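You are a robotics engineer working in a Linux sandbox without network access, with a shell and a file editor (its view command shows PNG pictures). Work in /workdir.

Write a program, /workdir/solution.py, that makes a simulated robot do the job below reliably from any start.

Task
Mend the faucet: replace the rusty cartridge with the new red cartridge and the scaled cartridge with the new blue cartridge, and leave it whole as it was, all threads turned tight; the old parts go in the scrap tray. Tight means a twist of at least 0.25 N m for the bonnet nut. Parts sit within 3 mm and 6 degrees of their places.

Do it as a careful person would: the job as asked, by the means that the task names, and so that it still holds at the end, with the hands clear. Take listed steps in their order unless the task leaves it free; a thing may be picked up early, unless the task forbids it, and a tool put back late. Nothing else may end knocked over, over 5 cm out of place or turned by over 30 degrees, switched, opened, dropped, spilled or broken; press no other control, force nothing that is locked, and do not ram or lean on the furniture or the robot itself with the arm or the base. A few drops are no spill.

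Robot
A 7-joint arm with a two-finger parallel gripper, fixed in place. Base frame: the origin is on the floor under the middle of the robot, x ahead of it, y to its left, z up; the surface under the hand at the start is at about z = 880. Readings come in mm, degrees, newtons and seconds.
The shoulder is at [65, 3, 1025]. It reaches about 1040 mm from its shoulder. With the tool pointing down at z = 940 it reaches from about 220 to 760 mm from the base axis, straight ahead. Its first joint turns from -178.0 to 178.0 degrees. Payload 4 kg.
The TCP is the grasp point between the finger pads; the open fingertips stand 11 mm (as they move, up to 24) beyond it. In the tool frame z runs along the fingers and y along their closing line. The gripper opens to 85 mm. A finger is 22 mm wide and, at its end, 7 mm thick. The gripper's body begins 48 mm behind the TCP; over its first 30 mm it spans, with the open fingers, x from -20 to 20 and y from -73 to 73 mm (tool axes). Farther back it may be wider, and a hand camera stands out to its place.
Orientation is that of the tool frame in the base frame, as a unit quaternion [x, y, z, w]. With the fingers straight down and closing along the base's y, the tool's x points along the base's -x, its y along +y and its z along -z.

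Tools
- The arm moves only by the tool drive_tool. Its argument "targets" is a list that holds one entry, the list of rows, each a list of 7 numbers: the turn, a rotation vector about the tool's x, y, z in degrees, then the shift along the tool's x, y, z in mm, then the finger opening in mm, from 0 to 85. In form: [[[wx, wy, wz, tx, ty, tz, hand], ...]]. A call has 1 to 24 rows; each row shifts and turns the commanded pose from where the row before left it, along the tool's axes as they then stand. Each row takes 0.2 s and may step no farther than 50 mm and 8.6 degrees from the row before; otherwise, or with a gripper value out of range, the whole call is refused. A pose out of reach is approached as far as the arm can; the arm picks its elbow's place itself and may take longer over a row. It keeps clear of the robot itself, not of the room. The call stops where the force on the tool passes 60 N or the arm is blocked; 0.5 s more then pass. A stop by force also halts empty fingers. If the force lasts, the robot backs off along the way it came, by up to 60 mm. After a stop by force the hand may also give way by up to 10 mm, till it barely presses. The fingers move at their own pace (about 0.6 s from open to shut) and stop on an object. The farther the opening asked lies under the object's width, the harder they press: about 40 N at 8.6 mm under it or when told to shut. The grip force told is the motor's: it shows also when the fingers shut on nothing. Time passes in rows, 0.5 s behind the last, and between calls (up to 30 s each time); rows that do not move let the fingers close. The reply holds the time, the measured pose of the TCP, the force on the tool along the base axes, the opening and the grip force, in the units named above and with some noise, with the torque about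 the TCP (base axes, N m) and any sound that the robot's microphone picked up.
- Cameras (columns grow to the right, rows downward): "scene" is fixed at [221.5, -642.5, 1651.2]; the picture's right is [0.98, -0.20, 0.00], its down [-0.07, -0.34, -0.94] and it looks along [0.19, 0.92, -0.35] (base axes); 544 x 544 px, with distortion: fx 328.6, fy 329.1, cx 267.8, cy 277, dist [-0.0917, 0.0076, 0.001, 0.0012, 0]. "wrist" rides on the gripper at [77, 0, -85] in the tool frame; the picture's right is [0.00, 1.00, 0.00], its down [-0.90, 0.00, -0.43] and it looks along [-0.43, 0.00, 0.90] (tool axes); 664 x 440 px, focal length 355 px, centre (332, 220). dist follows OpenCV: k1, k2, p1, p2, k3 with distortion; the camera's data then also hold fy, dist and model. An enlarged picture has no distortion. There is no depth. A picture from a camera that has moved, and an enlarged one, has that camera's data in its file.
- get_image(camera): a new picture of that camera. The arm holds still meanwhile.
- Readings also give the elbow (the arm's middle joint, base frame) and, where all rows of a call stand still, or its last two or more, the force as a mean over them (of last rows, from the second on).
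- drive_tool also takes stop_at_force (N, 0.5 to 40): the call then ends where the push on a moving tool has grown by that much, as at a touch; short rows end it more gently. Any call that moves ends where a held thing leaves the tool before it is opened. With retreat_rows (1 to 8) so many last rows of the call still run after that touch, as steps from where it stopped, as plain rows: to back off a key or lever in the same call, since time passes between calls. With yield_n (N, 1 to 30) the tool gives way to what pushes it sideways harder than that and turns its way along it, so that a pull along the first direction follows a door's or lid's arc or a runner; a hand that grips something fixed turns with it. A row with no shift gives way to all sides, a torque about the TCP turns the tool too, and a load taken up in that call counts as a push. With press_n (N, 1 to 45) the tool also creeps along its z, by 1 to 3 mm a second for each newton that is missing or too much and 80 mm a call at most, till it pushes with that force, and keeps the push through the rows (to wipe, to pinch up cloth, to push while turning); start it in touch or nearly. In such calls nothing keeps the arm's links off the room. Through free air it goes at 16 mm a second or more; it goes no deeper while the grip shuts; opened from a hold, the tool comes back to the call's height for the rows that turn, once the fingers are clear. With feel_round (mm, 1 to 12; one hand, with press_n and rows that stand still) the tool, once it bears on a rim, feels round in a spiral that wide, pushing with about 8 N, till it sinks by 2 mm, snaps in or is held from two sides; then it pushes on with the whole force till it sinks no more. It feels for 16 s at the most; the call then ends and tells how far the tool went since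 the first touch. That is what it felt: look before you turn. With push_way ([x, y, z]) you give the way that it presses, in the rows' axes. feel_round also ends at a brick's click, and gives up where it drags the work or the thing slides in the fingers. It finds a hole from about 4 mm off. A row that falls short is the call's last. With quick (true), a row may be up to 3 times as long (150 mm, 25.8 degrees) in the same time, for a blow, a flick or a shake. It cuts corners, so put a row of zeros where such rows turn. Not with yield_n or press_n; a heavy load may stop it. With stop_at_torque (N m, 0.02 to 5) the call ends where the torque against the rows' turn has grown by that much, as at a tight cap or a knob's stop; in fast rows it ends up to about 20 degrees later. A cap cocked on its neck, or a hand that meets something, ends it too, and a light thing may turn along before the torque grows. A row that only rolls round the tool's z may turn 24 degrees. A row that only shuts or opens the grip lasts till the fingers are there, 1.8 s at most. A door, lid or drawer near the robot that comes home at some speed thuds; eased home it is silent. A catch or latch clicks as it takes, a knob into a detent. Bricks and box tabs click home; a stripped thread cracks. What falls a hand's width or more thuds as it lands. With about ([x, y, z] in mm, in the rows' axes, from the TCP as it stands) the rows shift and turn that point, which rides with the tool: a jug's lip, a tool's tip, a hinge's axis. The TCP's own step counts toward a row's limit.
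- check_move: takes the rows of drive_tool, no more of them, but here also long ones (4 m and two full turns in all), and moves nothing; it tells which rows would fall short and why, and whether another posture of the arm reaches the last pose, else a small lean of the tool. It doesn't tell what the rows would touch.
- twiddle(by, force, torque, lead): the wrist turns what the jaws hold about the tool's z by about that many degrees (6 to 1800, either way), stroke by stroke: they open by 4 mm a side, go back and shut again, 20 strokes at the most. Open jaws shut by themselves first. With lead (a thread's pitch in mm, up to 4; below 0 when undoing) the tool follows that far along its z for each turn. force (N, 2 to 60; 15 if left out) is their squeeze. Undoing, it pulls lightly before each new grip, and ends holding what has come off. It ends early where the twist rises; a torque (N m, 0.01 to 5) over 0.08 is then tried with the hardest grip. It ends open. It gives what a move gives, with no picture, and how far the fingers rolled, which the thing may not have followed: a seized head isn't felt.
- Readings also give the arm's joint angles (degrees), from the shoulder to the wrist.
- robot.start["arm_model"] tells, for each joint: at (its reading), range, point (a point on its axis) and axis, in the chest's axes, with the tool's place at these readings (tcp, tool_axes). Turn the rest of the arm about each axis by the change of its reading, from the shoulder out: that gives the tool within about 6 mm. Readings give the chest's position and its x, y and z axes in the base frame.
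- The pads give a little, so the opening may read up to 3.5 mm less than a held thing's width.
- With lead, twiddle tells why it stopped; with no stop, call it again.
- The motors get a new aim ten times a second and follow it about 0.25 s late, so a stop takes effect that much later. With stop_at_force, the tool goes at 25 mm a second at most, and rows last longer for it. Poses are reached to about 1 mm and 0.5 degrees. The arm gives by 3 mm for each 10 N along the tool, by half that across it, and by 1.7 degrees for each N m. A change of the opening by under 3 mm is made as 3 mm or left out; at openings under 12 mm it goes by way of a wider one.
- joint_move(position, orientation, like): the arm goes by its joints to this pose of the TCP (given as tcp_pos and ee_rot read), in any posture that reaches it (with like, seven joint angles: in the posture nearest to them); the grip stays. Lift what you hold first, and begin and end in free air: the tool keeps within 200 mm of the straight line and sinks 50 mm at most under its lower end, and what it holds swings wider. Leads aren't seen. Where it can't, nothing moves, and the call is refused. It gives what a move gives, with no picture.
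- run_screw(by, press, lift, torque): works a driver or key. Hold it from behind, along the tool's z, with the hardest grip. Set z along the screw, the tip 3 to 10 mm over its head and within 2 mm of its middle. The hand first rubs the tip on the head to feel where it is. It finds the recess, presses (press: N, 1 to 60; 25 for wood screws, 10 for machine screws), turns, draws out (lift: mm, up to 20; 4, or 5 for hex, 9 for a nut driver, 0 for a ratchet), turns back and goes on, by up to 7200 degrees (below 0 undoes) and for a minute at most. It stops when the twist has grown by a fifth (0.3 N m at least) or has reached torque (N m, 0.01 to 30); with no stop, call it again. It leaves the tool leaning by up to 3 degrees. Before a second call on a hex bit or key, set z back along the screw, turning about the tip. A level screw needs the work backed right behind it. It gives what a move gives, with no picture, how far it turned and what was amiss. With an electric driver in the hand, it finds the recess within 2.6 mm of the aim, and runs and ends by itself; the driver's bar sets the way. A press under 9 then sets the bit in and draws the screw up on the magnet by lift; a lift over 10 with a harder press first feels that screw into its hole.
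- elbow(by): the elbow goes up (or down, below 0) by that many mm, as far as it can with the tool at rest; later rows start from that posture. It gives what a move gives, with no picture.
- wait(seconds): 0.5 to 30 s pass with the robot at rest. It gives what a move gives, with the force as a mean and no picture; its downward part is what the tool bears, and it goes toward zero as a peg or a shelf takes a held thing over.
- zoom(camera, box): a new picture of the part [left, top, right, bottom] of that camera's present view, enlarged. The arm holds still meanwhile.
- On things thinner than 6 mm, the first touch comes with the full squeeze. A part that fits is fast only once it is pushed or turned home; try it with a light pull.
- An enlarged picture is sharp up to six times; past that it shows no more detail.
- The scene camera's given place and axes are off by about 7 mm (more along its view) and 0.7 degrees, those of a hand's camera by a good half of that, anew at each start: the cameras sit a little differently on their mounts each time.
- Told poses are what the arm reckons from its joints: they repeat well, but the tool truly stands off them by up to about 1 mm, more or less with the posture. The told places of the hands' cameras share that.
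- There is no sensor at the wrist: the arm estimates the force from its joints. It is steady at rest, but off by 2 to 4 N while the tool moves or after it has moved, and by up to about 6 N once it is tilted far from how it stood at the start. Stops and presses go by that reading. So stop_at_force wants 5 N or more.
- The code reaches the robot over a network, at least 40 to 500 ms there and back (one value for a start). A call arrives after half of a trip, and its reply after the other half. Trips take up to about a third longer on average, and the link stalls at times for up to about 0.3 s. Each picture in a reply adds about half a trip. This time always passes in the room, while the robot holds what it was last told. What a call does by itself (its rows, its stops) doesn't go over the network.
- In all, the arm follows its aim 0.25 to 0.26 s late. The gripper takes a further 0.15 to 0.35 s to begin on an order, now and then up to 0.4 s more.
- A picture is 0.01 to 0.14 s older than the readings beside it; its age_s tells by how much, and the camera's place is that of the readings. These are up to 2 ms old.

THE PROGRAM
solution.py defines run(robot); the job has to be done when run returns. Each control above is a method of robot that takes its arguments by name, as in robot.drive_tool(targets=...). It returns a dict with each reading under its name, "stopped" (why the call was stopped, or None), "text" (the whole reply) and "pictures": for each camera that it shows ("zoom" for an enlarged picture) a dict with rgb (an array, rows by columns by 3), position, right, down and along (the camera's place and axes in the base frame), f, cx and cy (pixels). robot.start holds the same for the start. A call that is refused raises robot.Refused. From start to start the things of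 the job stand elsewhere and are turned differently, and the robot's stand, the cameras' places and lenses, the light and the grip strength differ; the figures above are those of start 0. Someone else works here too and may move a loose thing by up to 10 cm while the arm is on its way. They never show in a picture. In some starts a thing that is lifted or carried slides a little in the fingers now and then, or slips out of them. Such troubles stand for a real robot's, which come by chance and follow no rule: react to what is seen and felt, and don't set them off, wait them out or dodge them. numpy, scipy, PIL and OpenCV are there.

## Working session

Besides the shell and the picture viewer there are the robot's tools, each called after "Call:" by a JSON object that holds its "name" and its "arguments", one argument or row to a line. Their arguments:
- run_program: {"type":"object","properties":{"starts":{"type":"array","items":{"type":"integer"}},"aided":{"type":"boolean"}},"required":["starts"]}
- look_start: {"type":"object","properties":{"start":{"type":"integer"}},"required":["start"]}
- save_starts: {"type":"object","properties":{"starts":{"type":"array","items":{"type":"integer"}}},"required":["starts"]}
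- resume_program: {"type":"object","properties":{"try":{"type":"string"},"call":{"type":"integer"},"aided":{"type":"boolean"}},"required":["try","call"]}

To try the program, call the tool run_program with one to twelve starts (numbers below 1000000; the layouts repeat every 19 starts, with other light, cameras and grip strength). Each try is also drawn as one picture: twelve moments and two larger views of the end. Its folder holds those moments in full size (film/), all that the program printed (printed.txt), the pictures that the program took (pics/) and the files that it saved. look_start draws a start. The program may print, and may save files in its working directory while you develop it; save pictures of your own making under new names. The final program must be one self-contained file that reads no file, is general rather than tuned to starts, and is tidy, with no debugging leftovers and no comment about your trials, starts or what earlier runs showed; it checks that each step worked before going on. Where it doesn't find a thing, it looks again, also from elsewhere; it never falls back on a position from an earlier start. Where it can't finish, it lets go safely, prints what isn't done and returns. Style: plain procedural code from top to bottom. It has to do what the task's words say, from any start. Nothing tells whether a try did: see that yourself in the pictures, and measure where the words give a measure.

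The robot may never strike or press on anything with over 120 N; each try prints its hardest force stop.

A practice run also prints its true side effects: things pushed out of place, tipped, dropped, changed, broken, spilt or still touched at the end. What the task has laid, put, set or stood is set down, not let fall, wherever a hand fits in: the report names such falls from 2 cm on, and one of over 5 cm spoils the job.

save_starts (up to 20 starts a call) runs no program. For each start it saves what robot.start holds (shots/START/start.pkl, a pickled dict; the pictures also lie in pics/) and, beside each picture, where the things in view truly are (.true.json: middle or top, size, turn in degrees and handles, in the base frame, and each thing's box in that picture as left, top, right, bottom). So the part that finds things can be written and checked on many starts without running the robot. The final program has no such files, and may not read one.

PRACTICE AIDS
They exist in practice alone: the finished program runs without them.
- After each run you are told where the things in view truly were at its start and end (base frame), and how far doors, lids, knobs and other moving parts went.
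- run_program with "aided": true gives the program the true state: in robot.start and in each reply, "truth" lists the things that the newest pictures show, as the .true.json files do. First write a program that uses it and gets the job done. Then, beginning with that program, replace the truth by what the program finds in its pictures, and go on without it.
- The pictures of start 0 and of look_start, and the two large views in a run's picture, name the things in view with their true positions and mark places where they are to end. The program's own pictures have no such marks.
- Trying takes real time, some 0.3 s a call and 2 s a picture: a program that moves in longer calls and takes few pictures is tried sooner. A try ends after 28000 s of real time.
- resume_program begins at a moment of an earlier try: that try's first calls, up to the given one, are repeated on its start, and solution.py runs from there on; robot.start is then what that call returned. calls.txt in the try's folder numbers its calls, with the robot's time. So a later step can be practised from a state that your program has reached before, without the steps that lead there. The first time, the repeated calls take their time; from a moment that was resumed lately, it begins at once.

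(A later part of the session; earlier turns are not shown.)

```bash
cd /workdir; ls; wc -l src/*; cat build.sh; cat src/a_head.py src/b_motion.py src/c_clear.py
```

```text
build.sh
dev
old
pics
runs
shots
solution.py
src
start0
v
  138 src/a_head.py
  102 src/b_motion.py
  133 src/c_clear.py
  137 src/d_camera.py
  163 src/e_fit.py
  170 src/f_faucet.py
  377 src/g_find.py
  267 src/h_carry.py
   54 src/i_screw.py
   72 src/z_run.py
 1613 total
#!/bin/bash
cd /workdir; cat src/[a-z]_*.py "$@" > solution.py; python3 -m pyflakes solution.py 2>/dev/null; python3 -c "import solution"; wc -l solution.py
"""Mend the faucet: swap both cartridges, tighten the nuts, put the handles back.

Lengths are in mm and angles in degrees, in the robot's base frame. A hand's yaw is the
direction of the tool's x axis, which is the side that carries the camera. A part has a foot
(the middle of its underside) and axes: z runs up through it, x along its lever or its ports.
"""
import cv2
import numpy as np
from scipy.optimize import least_squares, minimize
from scipy.spatial.transform import Rotation

UP = np.array([0.0, 0.0, 1.0])

# The arm.
SHOULDER = np.array([60.0, 0.0, 1025.0])
ARM_REACH = 722.0           # shoulder to wrist centre, short of the stretched arm
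STRONG_REACH = 460.0        # out to here from the shoulder, the wrist can pull hard upward
NEAREST = 175.0             # from the first joint's axis to the TCP
HAND_LENGTH = 310.0         # wrist centre to TCP
ROLL_RANGE = 155.0          # of the last joint, with a reserve
TIP = 24.0                  # shut fingertips beyond the TCP

# The faucet. Heights count from the bench.
VALVE_SPACING = 203.2
CAP_HEIGHT = 143.5
CAP_RADIUS = 9.5
STAND = ((140, 56, 6), (140, 40, 46), (126, 29, 62))        # its plates: half length, half width, height
NUT_WIDTH = 42.8
NUT_GRIP = 24.5             # the TCP over the nut's foot
NUT_OPENING = 58.0
THREAD_PITCH = 1.5
THREAD_LENGTH = 4.5
TIGHT_TORQUE = 0.5
TRAY_HALF = (55.0, 75.0)
TRAY_FLOOR = 4.0
TRAY_HEIGHT = 30.0

# Kinds of part: a stack of drums (from, to, radius) with further circles (height, radius) on it,
# the foot's height on the valve, where it can be gripped (the TCP's height, the width there), and
# the ways it may come to rest (a turn about its own z, then a tilt).
SEAT = {'drums': [(0, 25.3, 16.5)], 'circles': [(26, 12.65), (24.3, 11.4)], 'top': 26, 'seated': 64}
CARTRIDGE = {'drums': [(1, 25.6, 11), (25.6, 34.2, 15), (35, 68, 4.75)], 'circles': [(69.2, 3.5), (7.5, 11.25)],
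             'top': 69, 'seated': 64, 'grips': [(61.5, 9.6), (30, 30)],
             'rests': [(0, tilt) for tilt in (0, 20, 40, 60, 81, 100, 120, 140)]}
NUT = {'drums': [(0.8, 25.3, 21.35)], 'circles': [(25.5, 5.5), (0.3, 16.5)],
       'top': 26, 'seated': 77, 'grips': [(NUT_GRIP, NUT_WIDTH)],
       'rests': [(0, tilt) for tilt in (0, 20, 40, 70, 90, 110, 140, 160, 180)]}
HANDLE = {'drums': [(0.6, 24, 14.45)], 'circles': [(27.4, 12), (28.1, CAP_RADIUS), (0.1, 5)],
          'lever': np.array([(15, 6.2, 23), (58.5, 4.6, 23), (58.5, -4.6, 23), (15, -6.2, 23)]),
          'top': 28.5, 'seated': 115, 'grips': [(26, 28.3)],
          'rests': [(0, 0), (0, 20), (90, 20), (180, 20), (-90, 20), (80, 90), (-80, 90), (105, 90), (-105, 90),
                    (0, 155), (0, 178)]}

S = {}                      # latest readings and all that has been found so far


class Trouble(Exception):
    """A step that went wrong."""


# ---------------------------------------------------------------- geometry

def wrap(angle, period=360.0):
    return (angle + period / 2) % period - period / 2


def heading(angle):
    angle = np.radians(angle)
    return np.stack([np.cos(angle), np.sin(angle), 0 * angle], -1)


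def bearing(vector):
    return np.degrees(np.arctan2(vector[1], vector[0]))


def azimuth(point):
    return bearing(point - SHOULDER)


def at_height(point, z):
    return np.array([point[0], point[1], z], float)


def apart(a, b):
    """Distance as seen from above."""
    return float(np.hypot(a[0] - b[0], a[1] - b[1]))


def unit(vector):
    return vector / max(np.linalg.norm(vector), 1e-9)


def turn(rotvec):
    return Rotation.from_rotvec(rotvec, degrees=True).as_matrix()


def angle_between(axes, other):
    return np.degrees(Rotation.from_matrix(axes.T @ other).magnitude())


def swing(a, b):
    """Rotation vector of the shortest turn from direction a to direction b."""
    axis = np.cross(a, b)
    return unit(axis) * np.degrees(np.arctan2(np.linalg.norm(axis), a @ b))


def hand_axes(yaw, lean=(0.0, 0.0, 0.0)):
    """Tool axes for fingers down at this yaw, then leant by a rotation vector."""
    return turn(lean) @ np.column_stack([heading(yaw), heading(yaw - 90), -UP])


def yaw_and_lean(axes):
    lean = swing(-UP, axes[:, 2])
    return bearing(turn(-lean) @ axes[:, 0]), lean


def fingertip(width):
    """How far the fingertips stand beyond the TCP at this opening."""
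    return TIP - 13 * (max(width, 0) / 85) ** 2.4


def ceiling(point, axes):
    """Highest TCP over this point that the arm reaches with these tool axes."""
    wrist = point - HAND_LENGTH * axes[:, 2]
    room = ARM_REACH ** 2 - apart(wrist, SHOULDER) ** 2
    return SHOULDER[2] + np.sign(room) * np.sqrt(abs(room)) + HAND_LENGTH * axes[2, 2]


def last_joint(point, axes):
    """About where the last joint stands for this pose."""
    return wrap(yaw_and_lean(axes)[0] - azimuth(point))


def reachable(point, axes):
    near = min(apart(point, SHOULDER), apart(point - HAND_LENGTH * axes[:, 2], SHOULDER))
    return point[2] <= ceiling(point, axes) and near >= NEAREST and abs(last_joint(point, axes)) <= ROLL_RANGE


# ---------------------------------------------------------------- motion

def note(reply):
    S['p'] = np.array(reply['tcp_pos'], float)
    S['R'] = Rotation.from_quat(reply['ee_rot']).as_matrix()
    S['force'] = np.array(reply['force'], float)
    S['width'] = reply['grip_width']
    S['joints'] = np.array(reply['joint angles'], float)
    return reply


def drive(rows, **options):
    """Send rows of turn and shift with the present grip, until they end or are stopped."""
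    rows = [[float(x) for x in row] + [float(S['grip'])] for row in rows]
    for first in range(0, len(rows), 24):
        reply = note(S['robot'].drive_tool(targets=[rows[first:first + 24]], **options))
        if S['held'] and S['width'] < S['held']['grasp']['width'] - 5:
            part, S['held'] = S['held'], None
            part.update(place='lost', foot=S['p'])
            raise Trouble(f"the {part['name']} slipped out of the fingers")
        if reply['stopped']:
            break
    return reply


def rest(rows=2):
    return drive([[0] * 6] * rows)


def poses_between(p0, R0, p1, R1, step=40.0):
    """Poses along a straight line; the hand rolls the way that keeps the last joint in range."""
    (yaw0, lean0), (yaw1, lean1) = yaw_and_lean(R0), yaw_and_lean(R1)
    roll = last_joint(p1, R1) - last_joint(p0, R0) + wrap(azimuth(p1) - azimuth(p0))
    if abs(wrap(roll)) < 10:
        roll = wrap(roll)
    count = int(max(1, np.ceil(np.linalg.norm(p1 - p0) / step),
                    np.ceil((abs(roll) + np.linalg.norm(lean1 - lean0)) / 8.2)))
    return [(p0 + (p1 - p0) * k, hand_axes(yaw0 + roll * k, lean0 + (lean1 - lean0) * k))
            for k in np.arange(1, count + 1) / count]


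def follow(poses, **options):
    """Drive through these poses, with further ones put in where a step is too long."""
    rows, p, R = [], S['p'], S['R']
    for goal in poses:
        for q, Q in poses_between(p, R, *goal, step=45.0):
            rows.append([*Rotation.from_matrix(R.T @ Q).as_rotvec(degrees=True), *(R.T @ (q - p))])
            p, R = q, Q
    return drive(rows, **options)


def move(p, R=None, step=30.0, **options):
    R = S['R'] if R is None else R
    return follow(poses_between(S['p'], S['R'], np.array(p, float), R, step), **options)


def settle(p, R):
    """Take out what error is left from a pose."""
    for _ in range(3):
        if np.linalg.norm(S['p'] - p) < 0.6 and angle_between(S['R'], R) < 0.4:
            break
        move(p, R)


def feel_to(p, R=None, force=7):
    """Move slowly till something is in the way twice at the same place. Tells whether the point was reached."""
    for attempt in range(6):
        before = S['p']
        if not move(p, R, step=4, stop_at_force=force)['stopped']:
            return True
        if attempt and np.linalg.norm(S['p'] - before) < 0.8:
            break
    return False


def roll(angle, rate, lead=0.0, **options):
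    """Roll the hand, anticlockwise as seen from above, rising by `lead` a turn. Tells how far, and if it stopped."""
    count = int(np.ceil(abs(angle) / rate))
    before = yaw_and_lean(S['R'])[0]
    reply = drive([[0, 0, -angle / count, 0, 0, -lead * angle / count / 360]] * count, **options)
    return abs(angle / 2 + wrap(yaw_and_lean(S['R'])[0] - before - angle / 2)), bool(reply['stopped'])


def set_grip(opening):
    """Open or shut, wait till the fingers stand, and tell their opening."""
    S['grip'] = opening
    rest(1)
    for _ in range(5):
        before = S['width']
        rest(2)
        if abs(S['width'] - before) < 0.6:
            break
    return S['width']


def swing_to(p, R):
    """Go there by the joints, into the plain posture with the elbow on top."""
    like = [azimuth(p), 10, 0, 75, 0, 95, last_joint(p, R)]
    note(S['robot'].joint_move(position=[float(x) for x in p], like=[float(x) for x in like],
                               orientation=[float(x) for x in Rotation.from_matrix(R).as_quat()]))


# ---------------------------------------------------------------- keeping clear

def faucet_line():
    return bearing(S['valves']['hot']['seat']['foot'] - S['valves']['cold']['seat']['foot'])


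def on_faucet(along, front, height=0.0):
    """A point counted from the middle between the valves: towards the hot one, to the front and up."""
    middle = sum(valve['seat']['foot'] for valve in S['valves'].values()) / 2
    line = faucet_line()
    return at_height(middle, S['bench'] + height) + along * heading(line) + front * heading(line + 90)


def block(a, b, radius, top, bottom=0.0, half_width=0.0):
    """An obstacle: seen from above, all that lies within the radius of a strip from a to b."""
    along = heading(bearing(b - a))
    return [*(a + b)[:2] / 2, *along[:2], apart(a, b) / 2, half_width, radius, bottom, top]


def rods(shape):
    """The shape as round rods: both ends, in its own axes, and the radius."""
    found = [(low * UP, high * UP, radius) for low, high, radius in shape['drums'][:-1]]
    low, _, radius = shape['drums'][-1]
    found.append((low * UP, shape['top'] * UP, radius))
    if 'lever' in shape:
        found.append((np.array([15, 0, 21]), np.array([58, 0, 22]), 5.0))
    return found


def obstacles(without=()):
    """The faucet, the tray and the parts as blocks, and a wall where the working space ends."""
    bench = S['bench']
    blocks = [block(on_faucet(2 - half, 0), on_faucet(half - 2, 0), 2, bench + top, 0, wide - 2) for half, wide, top in STAND]
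    blocks.append(block(on_faucet(655, -500), on_faucet(655, 500), 300, bench + 330))
    blocks.append(block(on_faucet(0, 0), on_faucet(0, 0), 18, bench + 95))
    arch = [on_faucet(0, 42 - 42 * np.cos(angle), 161 + 42 * np.sin(angle)) for angle in np.linspace(0, np.pi, 7)]
    spout = [on_faucet(0, 0, 95)] + arch + [on_faucet(0, 84, 148)]
    blocks += [block(a, b, 9, max(a[2], b[2]) + 8, min(a[2], b[2]) - 8) for a, b in zip(spout, spout[1:])]
    if S['tray']:
        corners = [in_tray(x * TRAY_HALF[0], y * TRAY_HALF[1]) for x, y in ((1, 1), (1, -1), (-1, -1), (-1, 1))]
        blocks += [block(corners[k - 1], corners[k], 3, bench + TRAY_HEIGHT) for k in range(4)]
    for part in S['parts']:
        if part['place'] not in ('hand', 'lost') and not any(part is other for other in without):
            for start, end, radius in rods(part['shape']):
                a, b = part['foot'] + part['axes'] @ start, part['foot'] + part['axes'] @ end
                bulge = radius * np.hypot(*unit(b - a)[:2])
                blocks.append(block(a, b, radius, max(a[2], b[2]) + bulge, min(a[2], b[2]) - bulge))
    return np.array(blocks, np.float32)


def distances(blocks, points):
    """How far each of these points is from the nearest block."""
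    x, y, z = np.moveaxis(np.asarray(points, np.float32)[..., None], -2, 0)
    middle_x, middle_y, cos, sin, half_length, half_width, radius, bottom, top = blocks.T
    x, y = x - middle_x, y - middle_y
    along, across = np.abs(x * cos + y * sin) - half_length, np.abs(y * cos - x * sin) - half_width
    beside = np.hypot(np.maximum(along, 0), np.maximum(across, 0)) - radius
    over = np.maximum(bottom - z, z - top)
    return np.where((beside > 0) & (over > 0), np.hypot(beside, over), np.maximum(beside, over)).min(-1)


def box_points(*ranges):
    """Points on the surface of a box, given by its ranges in x, y and z."""
    steps = [np.linspace(low, high, int(np.ceil(abs(high - low) / 15)) + 1) for low, high in ranges]
    points = np.stack(np.meshgrid(*steps), -1).reshape(-1, 3)
    return points[(points[..., None] == np.array(ranges)).any((1, 2))]


def hand_points(width):
    """Fingers, body, camera and wrist as points in the tool's axes."""
    tip, inner, outer = fingertip(width), width / 2, 62 + 0.14 * width
    finger = np.vstack([box_points((-11, 11), (inner, inner + 13), (tip - 38, tip)),
                        box_points((-19, 19), (inner + 2, inner + 36), (tip - 60, tip - 38))])
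    wrist = 40 * heading(np.arange(0, 360, 24.0)) - np.arange(100, 220, 16)[:, None, None] * UP
    return np.vstack([finger, finger * [1, -1, 1], wrist.reshape(-1, 3),
                      box_points((-20, 20), (-outer, outer), (-100, tip - 60)),
                      box_points((-55, -40), (-15, 15), (-125, -85)),
                      box_points((45, 99), (-15, 15), (-128, -85)),
                      box_points((38, 82), (-52, 52), (-163, -148))])


def part_points(shape, foot, axes):
    """Points round a part that stands at this pose."""
    points = []
    for start, end, radius in rods(shape):
        ring = radius * heading(np.arange(0, 360, 30.0)) @ turn(swing(UP, unit(end - start))).T
        points += [middle + ring for middle in np.linspace(start, end, 4)]
    return foot + np.vstack(points) @ axes.T


def room(blocks, points, poses):
    """The least distance from the blocks of points that ride with the hand through these poses."""
    return min(float(distances(blocks, p + points @ R.T).min()) for p, R in poses)


def route(p, R, floor, bulge, step):
    """Poses to rise by, to cross by no lower than `floor` and bowed aside by `bulge`, and to come down by."""
    line = [(S['p'], S['R'])] + poses_between(S['p'], S['R'], p, R, step)
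    aside = heading(90 + (bearing(p - S['p']) if apart(p, S['p']) > 20 else faucet_line()))
    across = []
    for (q, Q), share in zip(line, np.linspace(0, 1, len(line))):
        q = q + bulge * np.sin(np.pi * share) * aside
        across.append((at_height(q, min(max(q[2], floor), ceiling(q, Q))), Q))
    return poses_between(S['p'], S['R'], *across[0], step), across[1:], poses_between(*across[-1], p, R, step)


def travel(p, R):
    """Go to a pose by the lowest way that is clear, with whatever the hand holds."""
    points = hand_points(S['width'] if S['held'] else max(S['width'], S['grip']))
    if S['held']:
        points = np.vstack([points, part_points(S['held']['shape'], *S['held']['grasp']['hold'])])
    blocks = obstacles()
    wanted = min(15, room(blocks, points, [(S['p'], S['R']), (p, R)]) - 1)
    floor = S['bench'] + 80 - min((points @ R[2]).min(), (points @ S['R'][2]).min())
    if apart(p, S['p']) < 5 and angle_between(R, S['R']) < 15:
        floor = S['bench']
    ways = [(rise, bulge) for rise in range(0, 211, 30) for bulge in (0, -60, 60, -120, 120)]
    best = (-np.inf, None)
    for rise, bulge in sorted(ways, key=lambda way: 1.5 * way[0] + abs(way[1])):
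        poses = sum(route(p, R, floor + rise, bulge, 14), [])
        if all(apart(q, SHOULDER) > NEAREST - 15 and q[2] > min(p[2], S['p'][2], floor) - 1 for q, _ in poses):
            best = max(best, (room(blocks, points, poses), (floor + rise, bulge)), key=lambda way: way[0])
            if best[0] >= wanted:
                break
    if best[0] < min(wanted, 4):
        raise Trouble('there is no clear way for the hand')
    for leg in route(p, R, *best[1], 30):
        if np.linalg.norm(leg[-1][0] - S['p']) > 1 or angle_between(leg[-1][1], S['R']) > 0.5:
            follow(leg)
            if np.linalg.norm(leg[-1][0] - S['p']) > 6:
                raise Trouble('the hand was held up on its way')
```

```bash
cd /workdir; cat src/d_camera.py src/e_fit.py src/f_faucet.py
```

```text
# ---------------------------------------------------------------- cameras

def view_of(picture):
    """A picture with its lens and its told pose."""
    p, R = np.array(picture['position'], float), np.column_stack([picture['right'], picture['down'], picture['along']])
    return {'rgb': picture['rgb'], 'dist': picture.get('dist'), 'p': p, 'R': R, 'told': (p, R),
            'f': np.array([picture['f'], picture.get('fy', picture['f'])]),
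            'c': np.array([picture['cx'], picture['cy']]) - 0.5}


def on_hand(view, p, R, mount):
    """A wrist view with the hand at this pose; the mount is a turn and a shift of the camera in its own axes."""
    axes = R @ S['eye_axes']
    return dict(view, hand=(p, R, S['width']), R=axes @ turn(mount[:3]), p=p + R @ S['eye'] + axes @ mount[3:])


def hand_in(view):
    """The hand's pose as a wrist picture tells it, which is finer than the arm's own reading."""
    R = view['told'][1] @ S['eye_axes'].T
    return view['told'][0] - S['eye_offset'] - R @ S['eye'], Rotation.from_matrix(R).as_matrix()


def wrist_view(picture):
    view = dict(view_of(picture), reading=(S['p'], S['R']))
    S['p'], S['R'] = hand_in(view)
    return on_hand(view, S['p'], S['R'], S['mount'])


def look():
    return wrist_view(S['robot'].get_image(camera='wrist')['pictures']['wrist'])


def look_from_afar():
    return view_of(S['robot'].get_image(camera='scene')['pictures']['scene'])


def look_closely(point, half):
    """An enlarged wrist picture of all within `half` mm of a point."""
    view = on_hand(S['lens'], S['p'], S['R'], S['mount'])
    size = np.array(view['rgb'].shape[1::-1])
    depth = max((point - view['p']) @ view['R'][:, 2], 1.0)
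    span = size * np.clip(2 * half * view['f'][0] / depth / size[1], 1 / 6, 1)
    corner = np.clip(project(view, point) - span / 2, 0, size - span)
    box = [int(x) for x in (*corner, *(corner + span))]
    return wrist_view(S['robot'].zoom(camera='wrist', box=box)['pictures']['zoom'])


def view_from(point, slant, distance, yaws=(), without=()):
    """Take the camera to a clear sight of the point, `slant` off the fingers' way and near one of the yaws."""
    options = []
    for lean in (0, 15):
        for farther in (0, 40, 80):
            for yaw in range(0, 360, 15):
                R = hand_axes(yaw, -lean * heading(azimuth(point) + 90))
                back = R @ [np.sin(np.radians(slant)), 0, -np.cos(np.radians(slant))]
                p = point + (distance + farther) * back - R @ S['eye']
                if reachable(p, R):
                    effort = np.linalg.norm(p - S['p']) + abs(last_joint(p, R) - last_joint(S['p'], S['R']))
                    off = min((abs(wrap(yaw - wanted)) for wanted in yaws), default=0)
                    options.append((4 * lean + farther + 0.2 * effort + 3 * off, p, R, back))
    options.sort(key=lambda option: option[0])
    blocks, others, points = obstacles(), obstacles(without), hand_points(max(S['width'], S['grip']))
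    for margin in (15, 5, -100):
        for _, p, R, back in options:
            sight_line = point + np.arange(10, distance, 8)[:, None] * back
            if distances(others, sight_line).min() > margin and room(blocks, points, [(p, R)]) > 12:
                return travel(p, R)
    raise Trouble('there is no place to look from')


def project(view, points):
    local = (np.asarray(points, float) - view['p']) @ view['R']
    xy = local[..., :2] / np.maximum(local[..., 2:], 1.0)
    if view['dist'] is not None:
        k1, k2, p1, p2, k3 = view['dist']
        x, y = np.moveaxis(np.clip(xy, -1.5, 1.5), -1, 0)
        r = x * x + y * y
        gain = 1 + r * (k1 + r * (k2 + r * k3))
        xy = np.stack([x * gain + 2 * p1 * x * y + p2 * (r + 2 * x * x),
                       y * gain + 2 * p2 * x * y + p1 * (r + 2 * y * y)], -1)
    return xy * view['f'] + view['c']


def on_plane(view, pixels, z):
    """Where the rays through these pixels meet the level z."""
    xy = (np.reshape(pixels, (-1, 2)) - view['c']) / view['f']
    if view['dist'] is not None and len(xy):
        xy = cv2.undistortPoints(xy[:, None], np.eye(3), np.asarray(view['dist'], float))[:, 0]
    rays = np.column_stack([xy, np.ones(len(xy))]) @ view['R'].T
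    points = view['p'] + rays * ((z - view['p'][2]) / np.minimum(rays[:, 2:], -1e-3))
    return points.reshape(np.shape(pixels)[:-1] + (3,))


def in_picture(view, pixels, margin=2):
    size = np.array(view['rgb'].shape[1::-1])
    return np.all((pixels >= margin) & (pixels <= size - 1 - margin), axis=-1)


def sample(image, pixels):
    flat = np.asarray(pixels, np.float32).reshape(-1, 2)
    padded = np.pad(flat, ((0, 512 - len(flat) % 512), (0, 0))).reshape(-1, 512, 2)
    values = cv2.remap(image, padded, None, cv2.INTER_LINEAR).reshape((-1,) + image.shape[2:])
    return values[:len(flat)].reshape(np.shape(pixels)[:-1] + image.shape[2:])


def level_grid(centre, half, pitch):
    """Points of a level square; rows run along y and columns along x."""
    steps = np.arange(-round(half / pitch), round(half / pitch) + 1) * pitch
    x, y = np.meshgrid(steps, steps)
    return centre + np.stack([x, y, 0 * x], -1)


def light_and_slope(view):
    """A smoothed picture on a scale of even noise, and how steeply it changes."""
    light = cv2.GaussianBlur(np.sqrt(view['rgb'].astype(np.float32) + 8), (0, 0), 1.2)
    return light, np.hypot(cv2.Sobel(light, -1, 1, 0), cv2.Sobel(light, -1, 0, 1)).max(-1) / 8


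def tint(rgb, colour):
    """How strongly each pixel shows the colour, whatever its brightness."""
    r, g, b = np.moveaxis(rgb.astype(np.float32), -1, 0)
    if colour == 'red':
        excess = r - g - 1.5 * np.maximum(g - b, 0) - np.maximum(b - g, 0)
    elif colour == 'blue':
        excess = np.minimum(b - r, 2 * (b - g))
    else:
        excess = np.minimum(g - b, 4 * (r - g) + 20)
    return 3 * excess / (r + g + b + 60)


def peaks(image, floor, count, spacing=5):
    """Columns, rows and heights of the highest local maxima."""
    rows, columns = np.nonzero((image >= cv2.dilate(image, np.ones((spacing, spacing)))) & (image > floor))
    order = np.argsort(-image[rows, columns])[:count]
    return np.column_stack([columns[order], rows[order]]), image[rows[order], columns[order]]


# ---------------------------------------------------------------- fitting outlines

def edge_field(view, blur):
    """Thin edges as doubled-angle vectors, blurred so that a clear edge reads 1 along its line."""
    if 'edges' not in view:
        light = light_and_slope(view)[0]
        dx, dy = cv2.Sobel(light, -1, 1, 0) / 8, cv2.Sobel(light, -1, 0, 1) / 8
        field = np.dstack([(dx * dx - dy * dy).mean(-1), (2 * dx * dy).mean(-1)])
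        size = np.linalg.norm(field, axis=-1) + 1e-9
        half = np.arctan2(field[..., 1], field[..., 0]) / 2
        across = np.dstack([np.cos(half), np.sin(half)])
        pixels = np.dstack(np.meshgrid(np.arange(size.shape[1]), np.arange(size.shape[0])))
        crest = (size >= sample(size, pixels + across)) & (size > sample(size, pixels - across))
        weight = crest * size / (size + 0.06 ** 2) * np.abs(across).max(-1) ** -1
        view['edges'] = {0: (field * (weight / size)[..., None]).astype(np.float32)}
    blur = round(blur * 2) / 2
    if blur not in view['edges']:
        view['edges'][blur] = cv2.GaussianBlur(view['edges'][0], (0, 0), blur) * np.float32(2.5 * blur)
    return view['edges'][blur]


def lever_edges(shape):
    """Points and tangents along the rim of the shape's lever, if it has one."""
    points, tangents = [np.zeros((0, 3))], [np.zeros((0, 3))]
    corners = shape.get('lever', ())
    for start, end in zip(corners, corners[1:]):
        points.append(np.linspace(start, end, int(np.linalg.norm(end - start) / 1.5) + 2))
        tangents.append(np.tile(unit(end - start), (len(points[-1]), 1)))
    return np.vstack(points), np.vstack(tangents)


def outline(shape, eye):
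    """Points and tangents of the shape's edges that show from the eye, all in the shape's axes."""
    points, tangents = ([edges] for edges in lever_edges(shape))
    circles = list(shape['circles'])
    off_axis = max(np.hypot(eye[0], eye[1]), 1.0)
    for low, high, radius in shape['drums']:
        circles += [(low, radius), (high, radius)]
        graze = np.degrees(np.arccos(min(radius / off_axis, 1.0)))
        heights = np.arange(low + 1, high, 2.0 * np.linalg.norm(eye) / off_axis)
        for side in (-graze, graze) if graze > 30 else ():
            points.append(radius * heading(bearing(eye) + side) + heights[:, None] * UP)
            tangents.append(np.tile(UP, (len(heights), 1)))
    for height, radius in circles:
        ring = heading(np.linspace(0, 360, int(radius * 2.5) + 12, endpoint=False))
        if shape is HANDLE and height == shape['drums'][-1][1]:         # its shoulder is rounded
            ring = ring[ring @ unit(eye * [1, 1, 0]) < 0.25 + (eye[2] > 0.97 * np.linalg.norm(eye))]
        points.append(radius * ring + height * UP)
        tangents.append(np.cross(UP, ring))
    points, tangents = np.vstack(points), np.vstack(tangents)
    sight = (eye - points) / np.linalg.norm(eye - points, axis=1, keepdims=True)
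    rays = points[:, None] + np.arange(0.8, 75, 1.2)[:, None] * sight[:, None]
    out = np.hypot(rays[..., 0], rays[..., 1])
    shows = np.ones(len(points), bool)
    for low, high, radius in shape['drums']:
        shows &= ~((out < radius - 0.25) & (rays[..., 2] > low + 0.1) & (rays[..., 2] < high - 0.1)).any(1)
    return points[shows], tangents[shows]


def in_sight(view, points):
    """Which points lie in the picture and not behind the hand's own fingers."""
    p, R, width = view['hand']
    eye, local = (view['p'] - p) @ R, (points - p) @ R
    rays = local[:, None] + np.linspace(0, 0.9, 60)[:, None] * (eye - local)[:, None]
    x, y, z = np.abs(rays[..., 0]), np.abs(rays[..., 1]) - width / 2, rays[..., 2] - fingertip(width)
    pad = (x < 12) & (y > -0.5) & (y < 15) & (z < 1)
    link = (x < 20) & (y > 2) & (y < 45) & (z < -36)
    return in_picture(view, project(view, points), 4) & ~(pad | link).any(1)


def seen_outline(view, shape, foot, axes):
    """The outline in the base frame, as far as it is in sight."""
    points, tangents = outline(shape, (view['p'] - foot) @ axes)
    points, tangents = foot + points @ axes.T, tangents @ axes.T
    shows = in_sight(view, points)
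    return points[shows], tangents[shows]


def agreement(view, points, tangents, slack):
    """Share of an outline that lies on edges of its own direction, within about `slack` mm."""
    pixels = project(view, points)
    along = project(view, points + 0.5 * tangents) - pixels
    x, y = along[..., 0], along[..., 1]
    wanted = np.stack([y * y - x * x, -2 * x * y], -1) / (x * x + y * y + 1e-9)[..., None]
    depth = (points.reshape(-1, 3).mean(0) - view['p']) @ view['R'][:, 2]
    field = edge_field(view, np.clip(slack * view['f'][0] / max(depth, 50), 1, 12))
    return np.clip((sample(field, pixels) * wanted).sum(-1), -0.5, 1).mean(-1)


def fit_shift(view, shape, foot, axes, reach, plane=np.eye(3)):
    """Slide the shape, in the plane of two axes, to where it roughly fits best: share, foot and axes."""
    points, tangents = seen_outline(view, shape, foot, axes)
    if len(points) < 30:
        return 0.0, foot, axes
    pitch = max(0.75, reach / 16)
    shifts = level_grid(np.zeros(3), reach, pitch).reshape(-1, 3) @ plane.T
    shares = agreement(view, points + shifts[:, None], tangents, 0.7 * pitch)
    return float(shares.max()), foot + shifts[shares.argmax()], axes


def fit_finely(views, shape, foot, axes, shifts, turns=(), slacks=(0.6, 0.3)):
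    """Refine a pose along some directions and about some axes: share, foot and axes."""
    share, count = 0.0, len(shifts)
    shifts, turns = np.reshape(shifts, (-1, 3)), np.reshape(turns, (-1, 3))
    for slack in slacks:
        outlines = [(view, *seen_outline(view, shape, foot, axes)) for view in views]
        outlines = [entry for entry in outlines if len(entry[1]) >= 30]
        if not outlines:
            return 0.0, foot, axes
        middle = outlines[0][1].mean(0)

        def misfit(x):
            Q, moved = turn(2 * x[count:] @ turns), middle + x[:count] @ shifts
            return -np.mean([agreement(view, moved + (points - middle) @ Q.T, tangents @ Q.T, slack)
                             for view, points, tangents in outlines])

        simplex = slack * np.eye(count + len(turns) + 1, count + len(turns), -1)
        best = minimize(misfit, simplex[0], method='Nelder-Mead',
                        options={'initial_simplex': simplex, 'xatol': 0.03, 'fatol': 1e-3})
        Q = turn(2 * best.x[count:] @ turns)
        share, foot, axes = -best.fun, middle + best.x[:count] @ shifts + Q @ (foot - middle), Q @ axes
    return share, foot, axes


def fit_lever(view, foot, axes, reach):
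    """The handle's axes, spun by up to `reach` to where its lever shows."""
    points, tangents = lever_edges(HANDLE)
    spun = np.array([axes @ turn(angle * UP) for angle in np.arange(-reach, reach + 0.5, 1.0)]).transpose(0, 2, 1)
    return spun[agreement(view, foot + points @ spun, tangents @ spun, 0.6).argmax()].T


def fit_nearby(view, shape, foot, axes, reach):
    """Fit a part that is within reach of where it is thought to be, on the same level: share, foot and axes."""
    level = np.eye(3)[:2]
    if shape is HANDLE and axes[2, 2] > 0.999:
        hub = {key: shape[key] for key in ('drums', 'circles')}
        foot = fit_shift(view, hub, foot, axes, reach)[1]
        return fit_finely([view], shape, foot, fit_lever(view, foot, axes, 180), level, [UP])
    return fit_finely([view], shape, *fit_shift(view, shape, foot, axes, reach)[1:], level)


def fit_anyhow(views, shape, spot, levels):
    """Fit a part near the spot in any of its rest poses, its lowest point at one of the levels: share, foot and axes."""
    shifts = np.vstack([level_grid(level * UP, 24, 2.4).reshape(-1, 3) for level in levels])
    fits = []
    for spin, tilt in shape['rests']:
        rough = []
        for yaw in range(0, 360, 10) if tilt % 180 or shape is HANDLE else [0]:
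            axes = Rotation.from_euler('zyz', [spin, tilt, yaw], degrees=True).as_matrix()
            points = part_points(shape, np.zeros(3), axes)
            foot = at_height(spot - axes[:, 2] * min(shape['top'] / 2, 25), -points[:, 2].min())
            shares = np.zeros(len(shifts))
            for view in views:
                points, tangents = seen_outline(view, shape, foot + shifts.mean(0), axes)
                if len(points) >= 30:
                    shares += agreement(view, points[::3] + (shifts - shifts.mean(0))[:, None], tangents[::3], 1.5)
            rough.append((shares.max(), foot + shifts[shares.argmax()], axes))
        fits += sorted(rough, key=lambda fit: -fit[0])[:3]
    fits = [fit_finely(views, shape, foot, axes, np.eye(3), axes.T[:3 if shape is HANDLE else 2], (1.2, 0.6, 0.3))
            for _, foot, axes in sorted(fits, key=lambda fit: -fit[0])[:14]]
    return max(fits, key=lambda fit: fit[0])


# ---------------------------------------------------------------- finding the faucet

def guess_faucet(view):
    """Places of the red and the blue cap in a far view: a valve's spacing apart, on a dark stand."""
    z = S['bench'] + CAP_HEIGHT
    spots = {}
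    for colour in ('red', 'blue'):
        shade = tint(view['rgb'], colour)
        around = cv2.medianBlur(np.clip(shade * 100 + 100, 0, 255).astype(np.uint8), 21) / np.float32(100) - 1
        pixels, heights = peaks(cv2.GaussianBlur(shade, (0, 0), 1.2) - around, 0.2, 400)
        spots[colour] = [(point, min(height, 0.6)) for point, height in zip(on_plane(view, pixels, z), heights)
                         if apart(point, SHOULDER) < 800][:40]
    light = cv2.GaussianBlur(view['rgb'][..., 0].astype(np.float32), (0, 0), 0.7)
    guesses = []
    for hot, redness in spots['red']:
        for cold, blueness in spots['blue']:
            error = apart(hot, cold) - VALVE_SPACING
            if abs(error) > 25:
                continue
            line = at_height((hot + cold) / 2, S['bench']) + np.linspace(-120, 120, 25)[:, None] * unit(hot - cold)
            near = np.cross(UP, unit(hot - cold))
            near *= np.sign(near @ (view['p'] - hot))
            wall = project(view, np.stack([line + 38 * near + height * UP for height in (15, 25, 35)]))
            bench = project(view, np.stack([line + out * near for out in (70, 85)]))
            if in_picture(view, wall).all():
                dark = 1 - np.median(sample(light, wall)) / max(np.median(sample(light, bench)), 1)
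                score = np.sqrt(redness * blueness) * np.exp(-(error / 16) ** 2 / 2) * max(dark, 0) ** 2
                guesses.append((score, hot, cold))
    return [guess[1:] for guess in sorted(guesses, key=lambda guess: -guess[0]) if guess[0] > 0.08]


def find_disc(view, near, radius, colour, reach):
    """Middle of the level coloured disc of this radius that lies within reach of a point, or None."""
    pitch = 0.25 if reach < 20 else 0.5
    grid = level_grid(near, reach + 2 * radius, pitch)
    shade = cv2.GaussianBlur(sample(tint(view['rgb'], colour), project(view, grid)), (0, 0), 0.4 / pitch)
    distance = np.linalg.norm(level_grid(np.zeros(3), radius + 4, pitch), axis=-1)
    inner, outer = distance < radius - 1, (distance > radius + 1) & (distance < radius + 4)
    kernel = (inner / inner.sum() - outer / outer.sum()).astype(np.float32)
    pixels, _ = peaks(cv2.filter2D(shade, -1, kernel), 0.15, 5, int(radius / pitch))
    for column, row in pixels:
        distance = np.linalg.norm(grid - grid[row, column], axis=-1)
        low = np.median(shade[(distance > radius + 1.5) & (distance < radius + 4)])
        high = np.median(shade[distance < radius - 1.5])
        weight = np.clip((shade - low) / max(high - low, 1e-3) * 2.5 - 0.75, 0, 1) * (distance < radius + 2.5)
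        area = weight.sum() * pitch ** 2 / (np.pi * radius ** 2)
        if 0.75 < area < 1.3:
            middle = (grid * weight[..., None]).sum((0, 1)) / weight.sum()
            rim = np.array([middle + (radius + 1) * heading(angle) for angle in range(0, 360, 45)])
            if apart(middle, near) < reach and in_picture(view, project(view, rim)).all():
                return middle
    return None


def new_part(name, shape, side, foot, axes, place, colour=None):
    part = {'name': name, 'shape': shape, 'side': side, 'foot': foot, 'axes': axes, 'place': place,
            'colour': colour, 'misses': [], 'laid': 0}
    S['parts'].append(part)
    return part


def build_faucet(hot, cold):
    """Set up the valves and their parts under these two caps."""
    S['parts'], S['valves'] = [], {}
    for side, colour, worn, cap, other in (('hot', 'red', 'rusty', hot, cold), ('cold', 'blue', 'scaled', cold, hot)):
        valve = S['valves'][side] = {'colour': colour}
        for key, name, shape in (('seat', f'{side} valve', SEAT), ('old', f'{worn} cartridge', CARTRIDGE),
                                 ('nut', f'{side} bonnet nut', NUT), ('handle', f'{side} handle', HANDLE)):
            foot = at_height(cap, S['bench'] + shape['seated'])
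            valve[key] = new_part(name, shape, side, foot, turn(bearing(cap - other) * UP), side)
        valve['new'] = new_part(f'{colour} cartridge', CARTRIDGE, side, foot, np.eye(3), 'lost', colour)


def cap_of(side):
    return at_height(S['valves'][side]['seat']['foot'], S['bench'] + CAP_HEIGHT)


def hover_over(hot, cold, yaw):
    """Go to a high place from which the wrist camera overlooks both valves."""
    p, R = cold + 0.3 * (hot - cold), hand_axes(yaw)
    swing_to(at_height(p, min(S['bench'] + 320, ceiling(p, R))), R)


def find_faucet():
    """Find both caps from afar, and make sure of them from above."""
    move(at_height(S['p'], max(S['p'][2], min(S['bench'] + 320, ceiling(S['p'], S['R'])))))
    for aside in (None, -35, 35, 0):
        if aside is not None:
            swing_to(at_height(SHOULDER + 300 * heading(aside), S['bench'] + 400), hand_axes(aside))
        for hot, cold in (guess_faucet(look_from_afar()) + guess_faucet(look()))[:3]:
            try:
                hover_over(hot, cold, bearing(hot - cold) - 90)
            except S['robot'].Refused:
                continue
            view = look()
            hot, cold = find_disc(view, hot, CAP_RADIUS, 'red', 60), find_disc(view, cold, CAP_RADIUS, 'blue', 60)
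            if hot is not None and cold is not None and abs(apart(hot, cold) - VALVE_SPACING) < 20:
                return build_faucet(hot, cold)
    raise Trouble('the faucet is not to be seen')


def sight_caps():
    """Pictures of the caps from many sides: which cap, the view, and its pixel."""
    line, near = faucet_line(), azimuth(cap_of('cold'))
    stops = [(S['p'], line + roll) for roll in (-90, 0, 90)]
    stops += [(cap_of('cold') + 105 * UP, near + roll) for roll in (120, 0, -120)]
    stops += [(cap_of('cold') + 32 * UP, near + roll) for roll in (-120, 0, 120)]
    stops += [(cap_of('hot') + 32 * UP, azimuth(cap_of('hot')) + roll) for roll in (120, 0, -120)]
    sightings = []
    for p, yaw in stops:
        travel(p, hand_axes(yaw))
        view = look()
        for index, side in enumerate(S['valves']):
            cap = find_disc(view, cap_of(side), CAP_RADIUS, S['valves'][side]['colour'], 25)
            if cap is not None:
                sightings.append((index, view, project(view, cap)))
    return sightings


def fit_mount(sightings):
    """Work out how the wrist camera truly sits, so that all sightings meet. Tells how well they do."""
    z = S['bench'] + CAP_HEIGHT
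    views = [view for _, view, _ in sightings]
    told = np.linalg.lstsq(np.vstack([np.hstack([view['reading'][1], np.eye(3, 2)]) for view in views]),
                           np.hstack([view['told'][0] - view['reading'][0] for view in views]))[0]
    S['eye'], S['eye_offset'] = told[:3], at_height(told[3:], 0)

    def misses(x):
        found = []
        for index, view, pixel in sightings:
            cap = at_height(x[6 + 2 * index:], z)
            miss = on_plane(on_hand(view, *hand_in(view), x[:6]), pixel, z) - cap
            found.extend(miss[:2] / (0.1 + np.linalg.norm(view['p'] - cap) / 800))
        return np.concatenate([found, x[:3] / 0.6, x[3:6] / 4])

    best = least_squares(misses, [*S['mount'], *cap_of('hot')[:2], *cap_of('cold')[:2]], loss='soft_l1')
    S['mount'] = best.x[:6]
    build_faucet(best.x[6:8] @ np.eye(2, 3), best.x[8:] @ np.eye(2, 3))
    return np.quantile(np.abs(best.fun), 0.85)


def touch_cap(side):
    """Set the shut fingertips on a handle's cap. Tells whether they met it."""
    cap = cap_of(side)
    S['grip'] = 0
    travel(cap + (TIP + 14) * UP, hand_axes(azimuth(cap)))
    set_grip(0)
    return not feel_to(cap + (TIP - 12) * UP, force=6)


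def measure_faucet():
    """Find the valves to a fraction of a millimetre, their height by touch."""
    for _ in range(3):
        find_faucet()
        sightings = sight_caps()
        if len(sightings) < 10 or fit_mount(sightings) > 4:
            continue
        S['touches'] = {}
        for side in S['valves']:
            if touch_cap(side):
                S['touches'][side] = S['p'][2]
            move(cap_of(side) + (TIP + 20) * UP)
        set_grip(85)
        if len(S['touches']) == 2:
            S['bench'] = np.mean(list(S['touches'].values())) - TIP - CAP_HEIGHT
            fit_mount(sightings)
            return
    raise Trouble('the valves cannot be measured')
```

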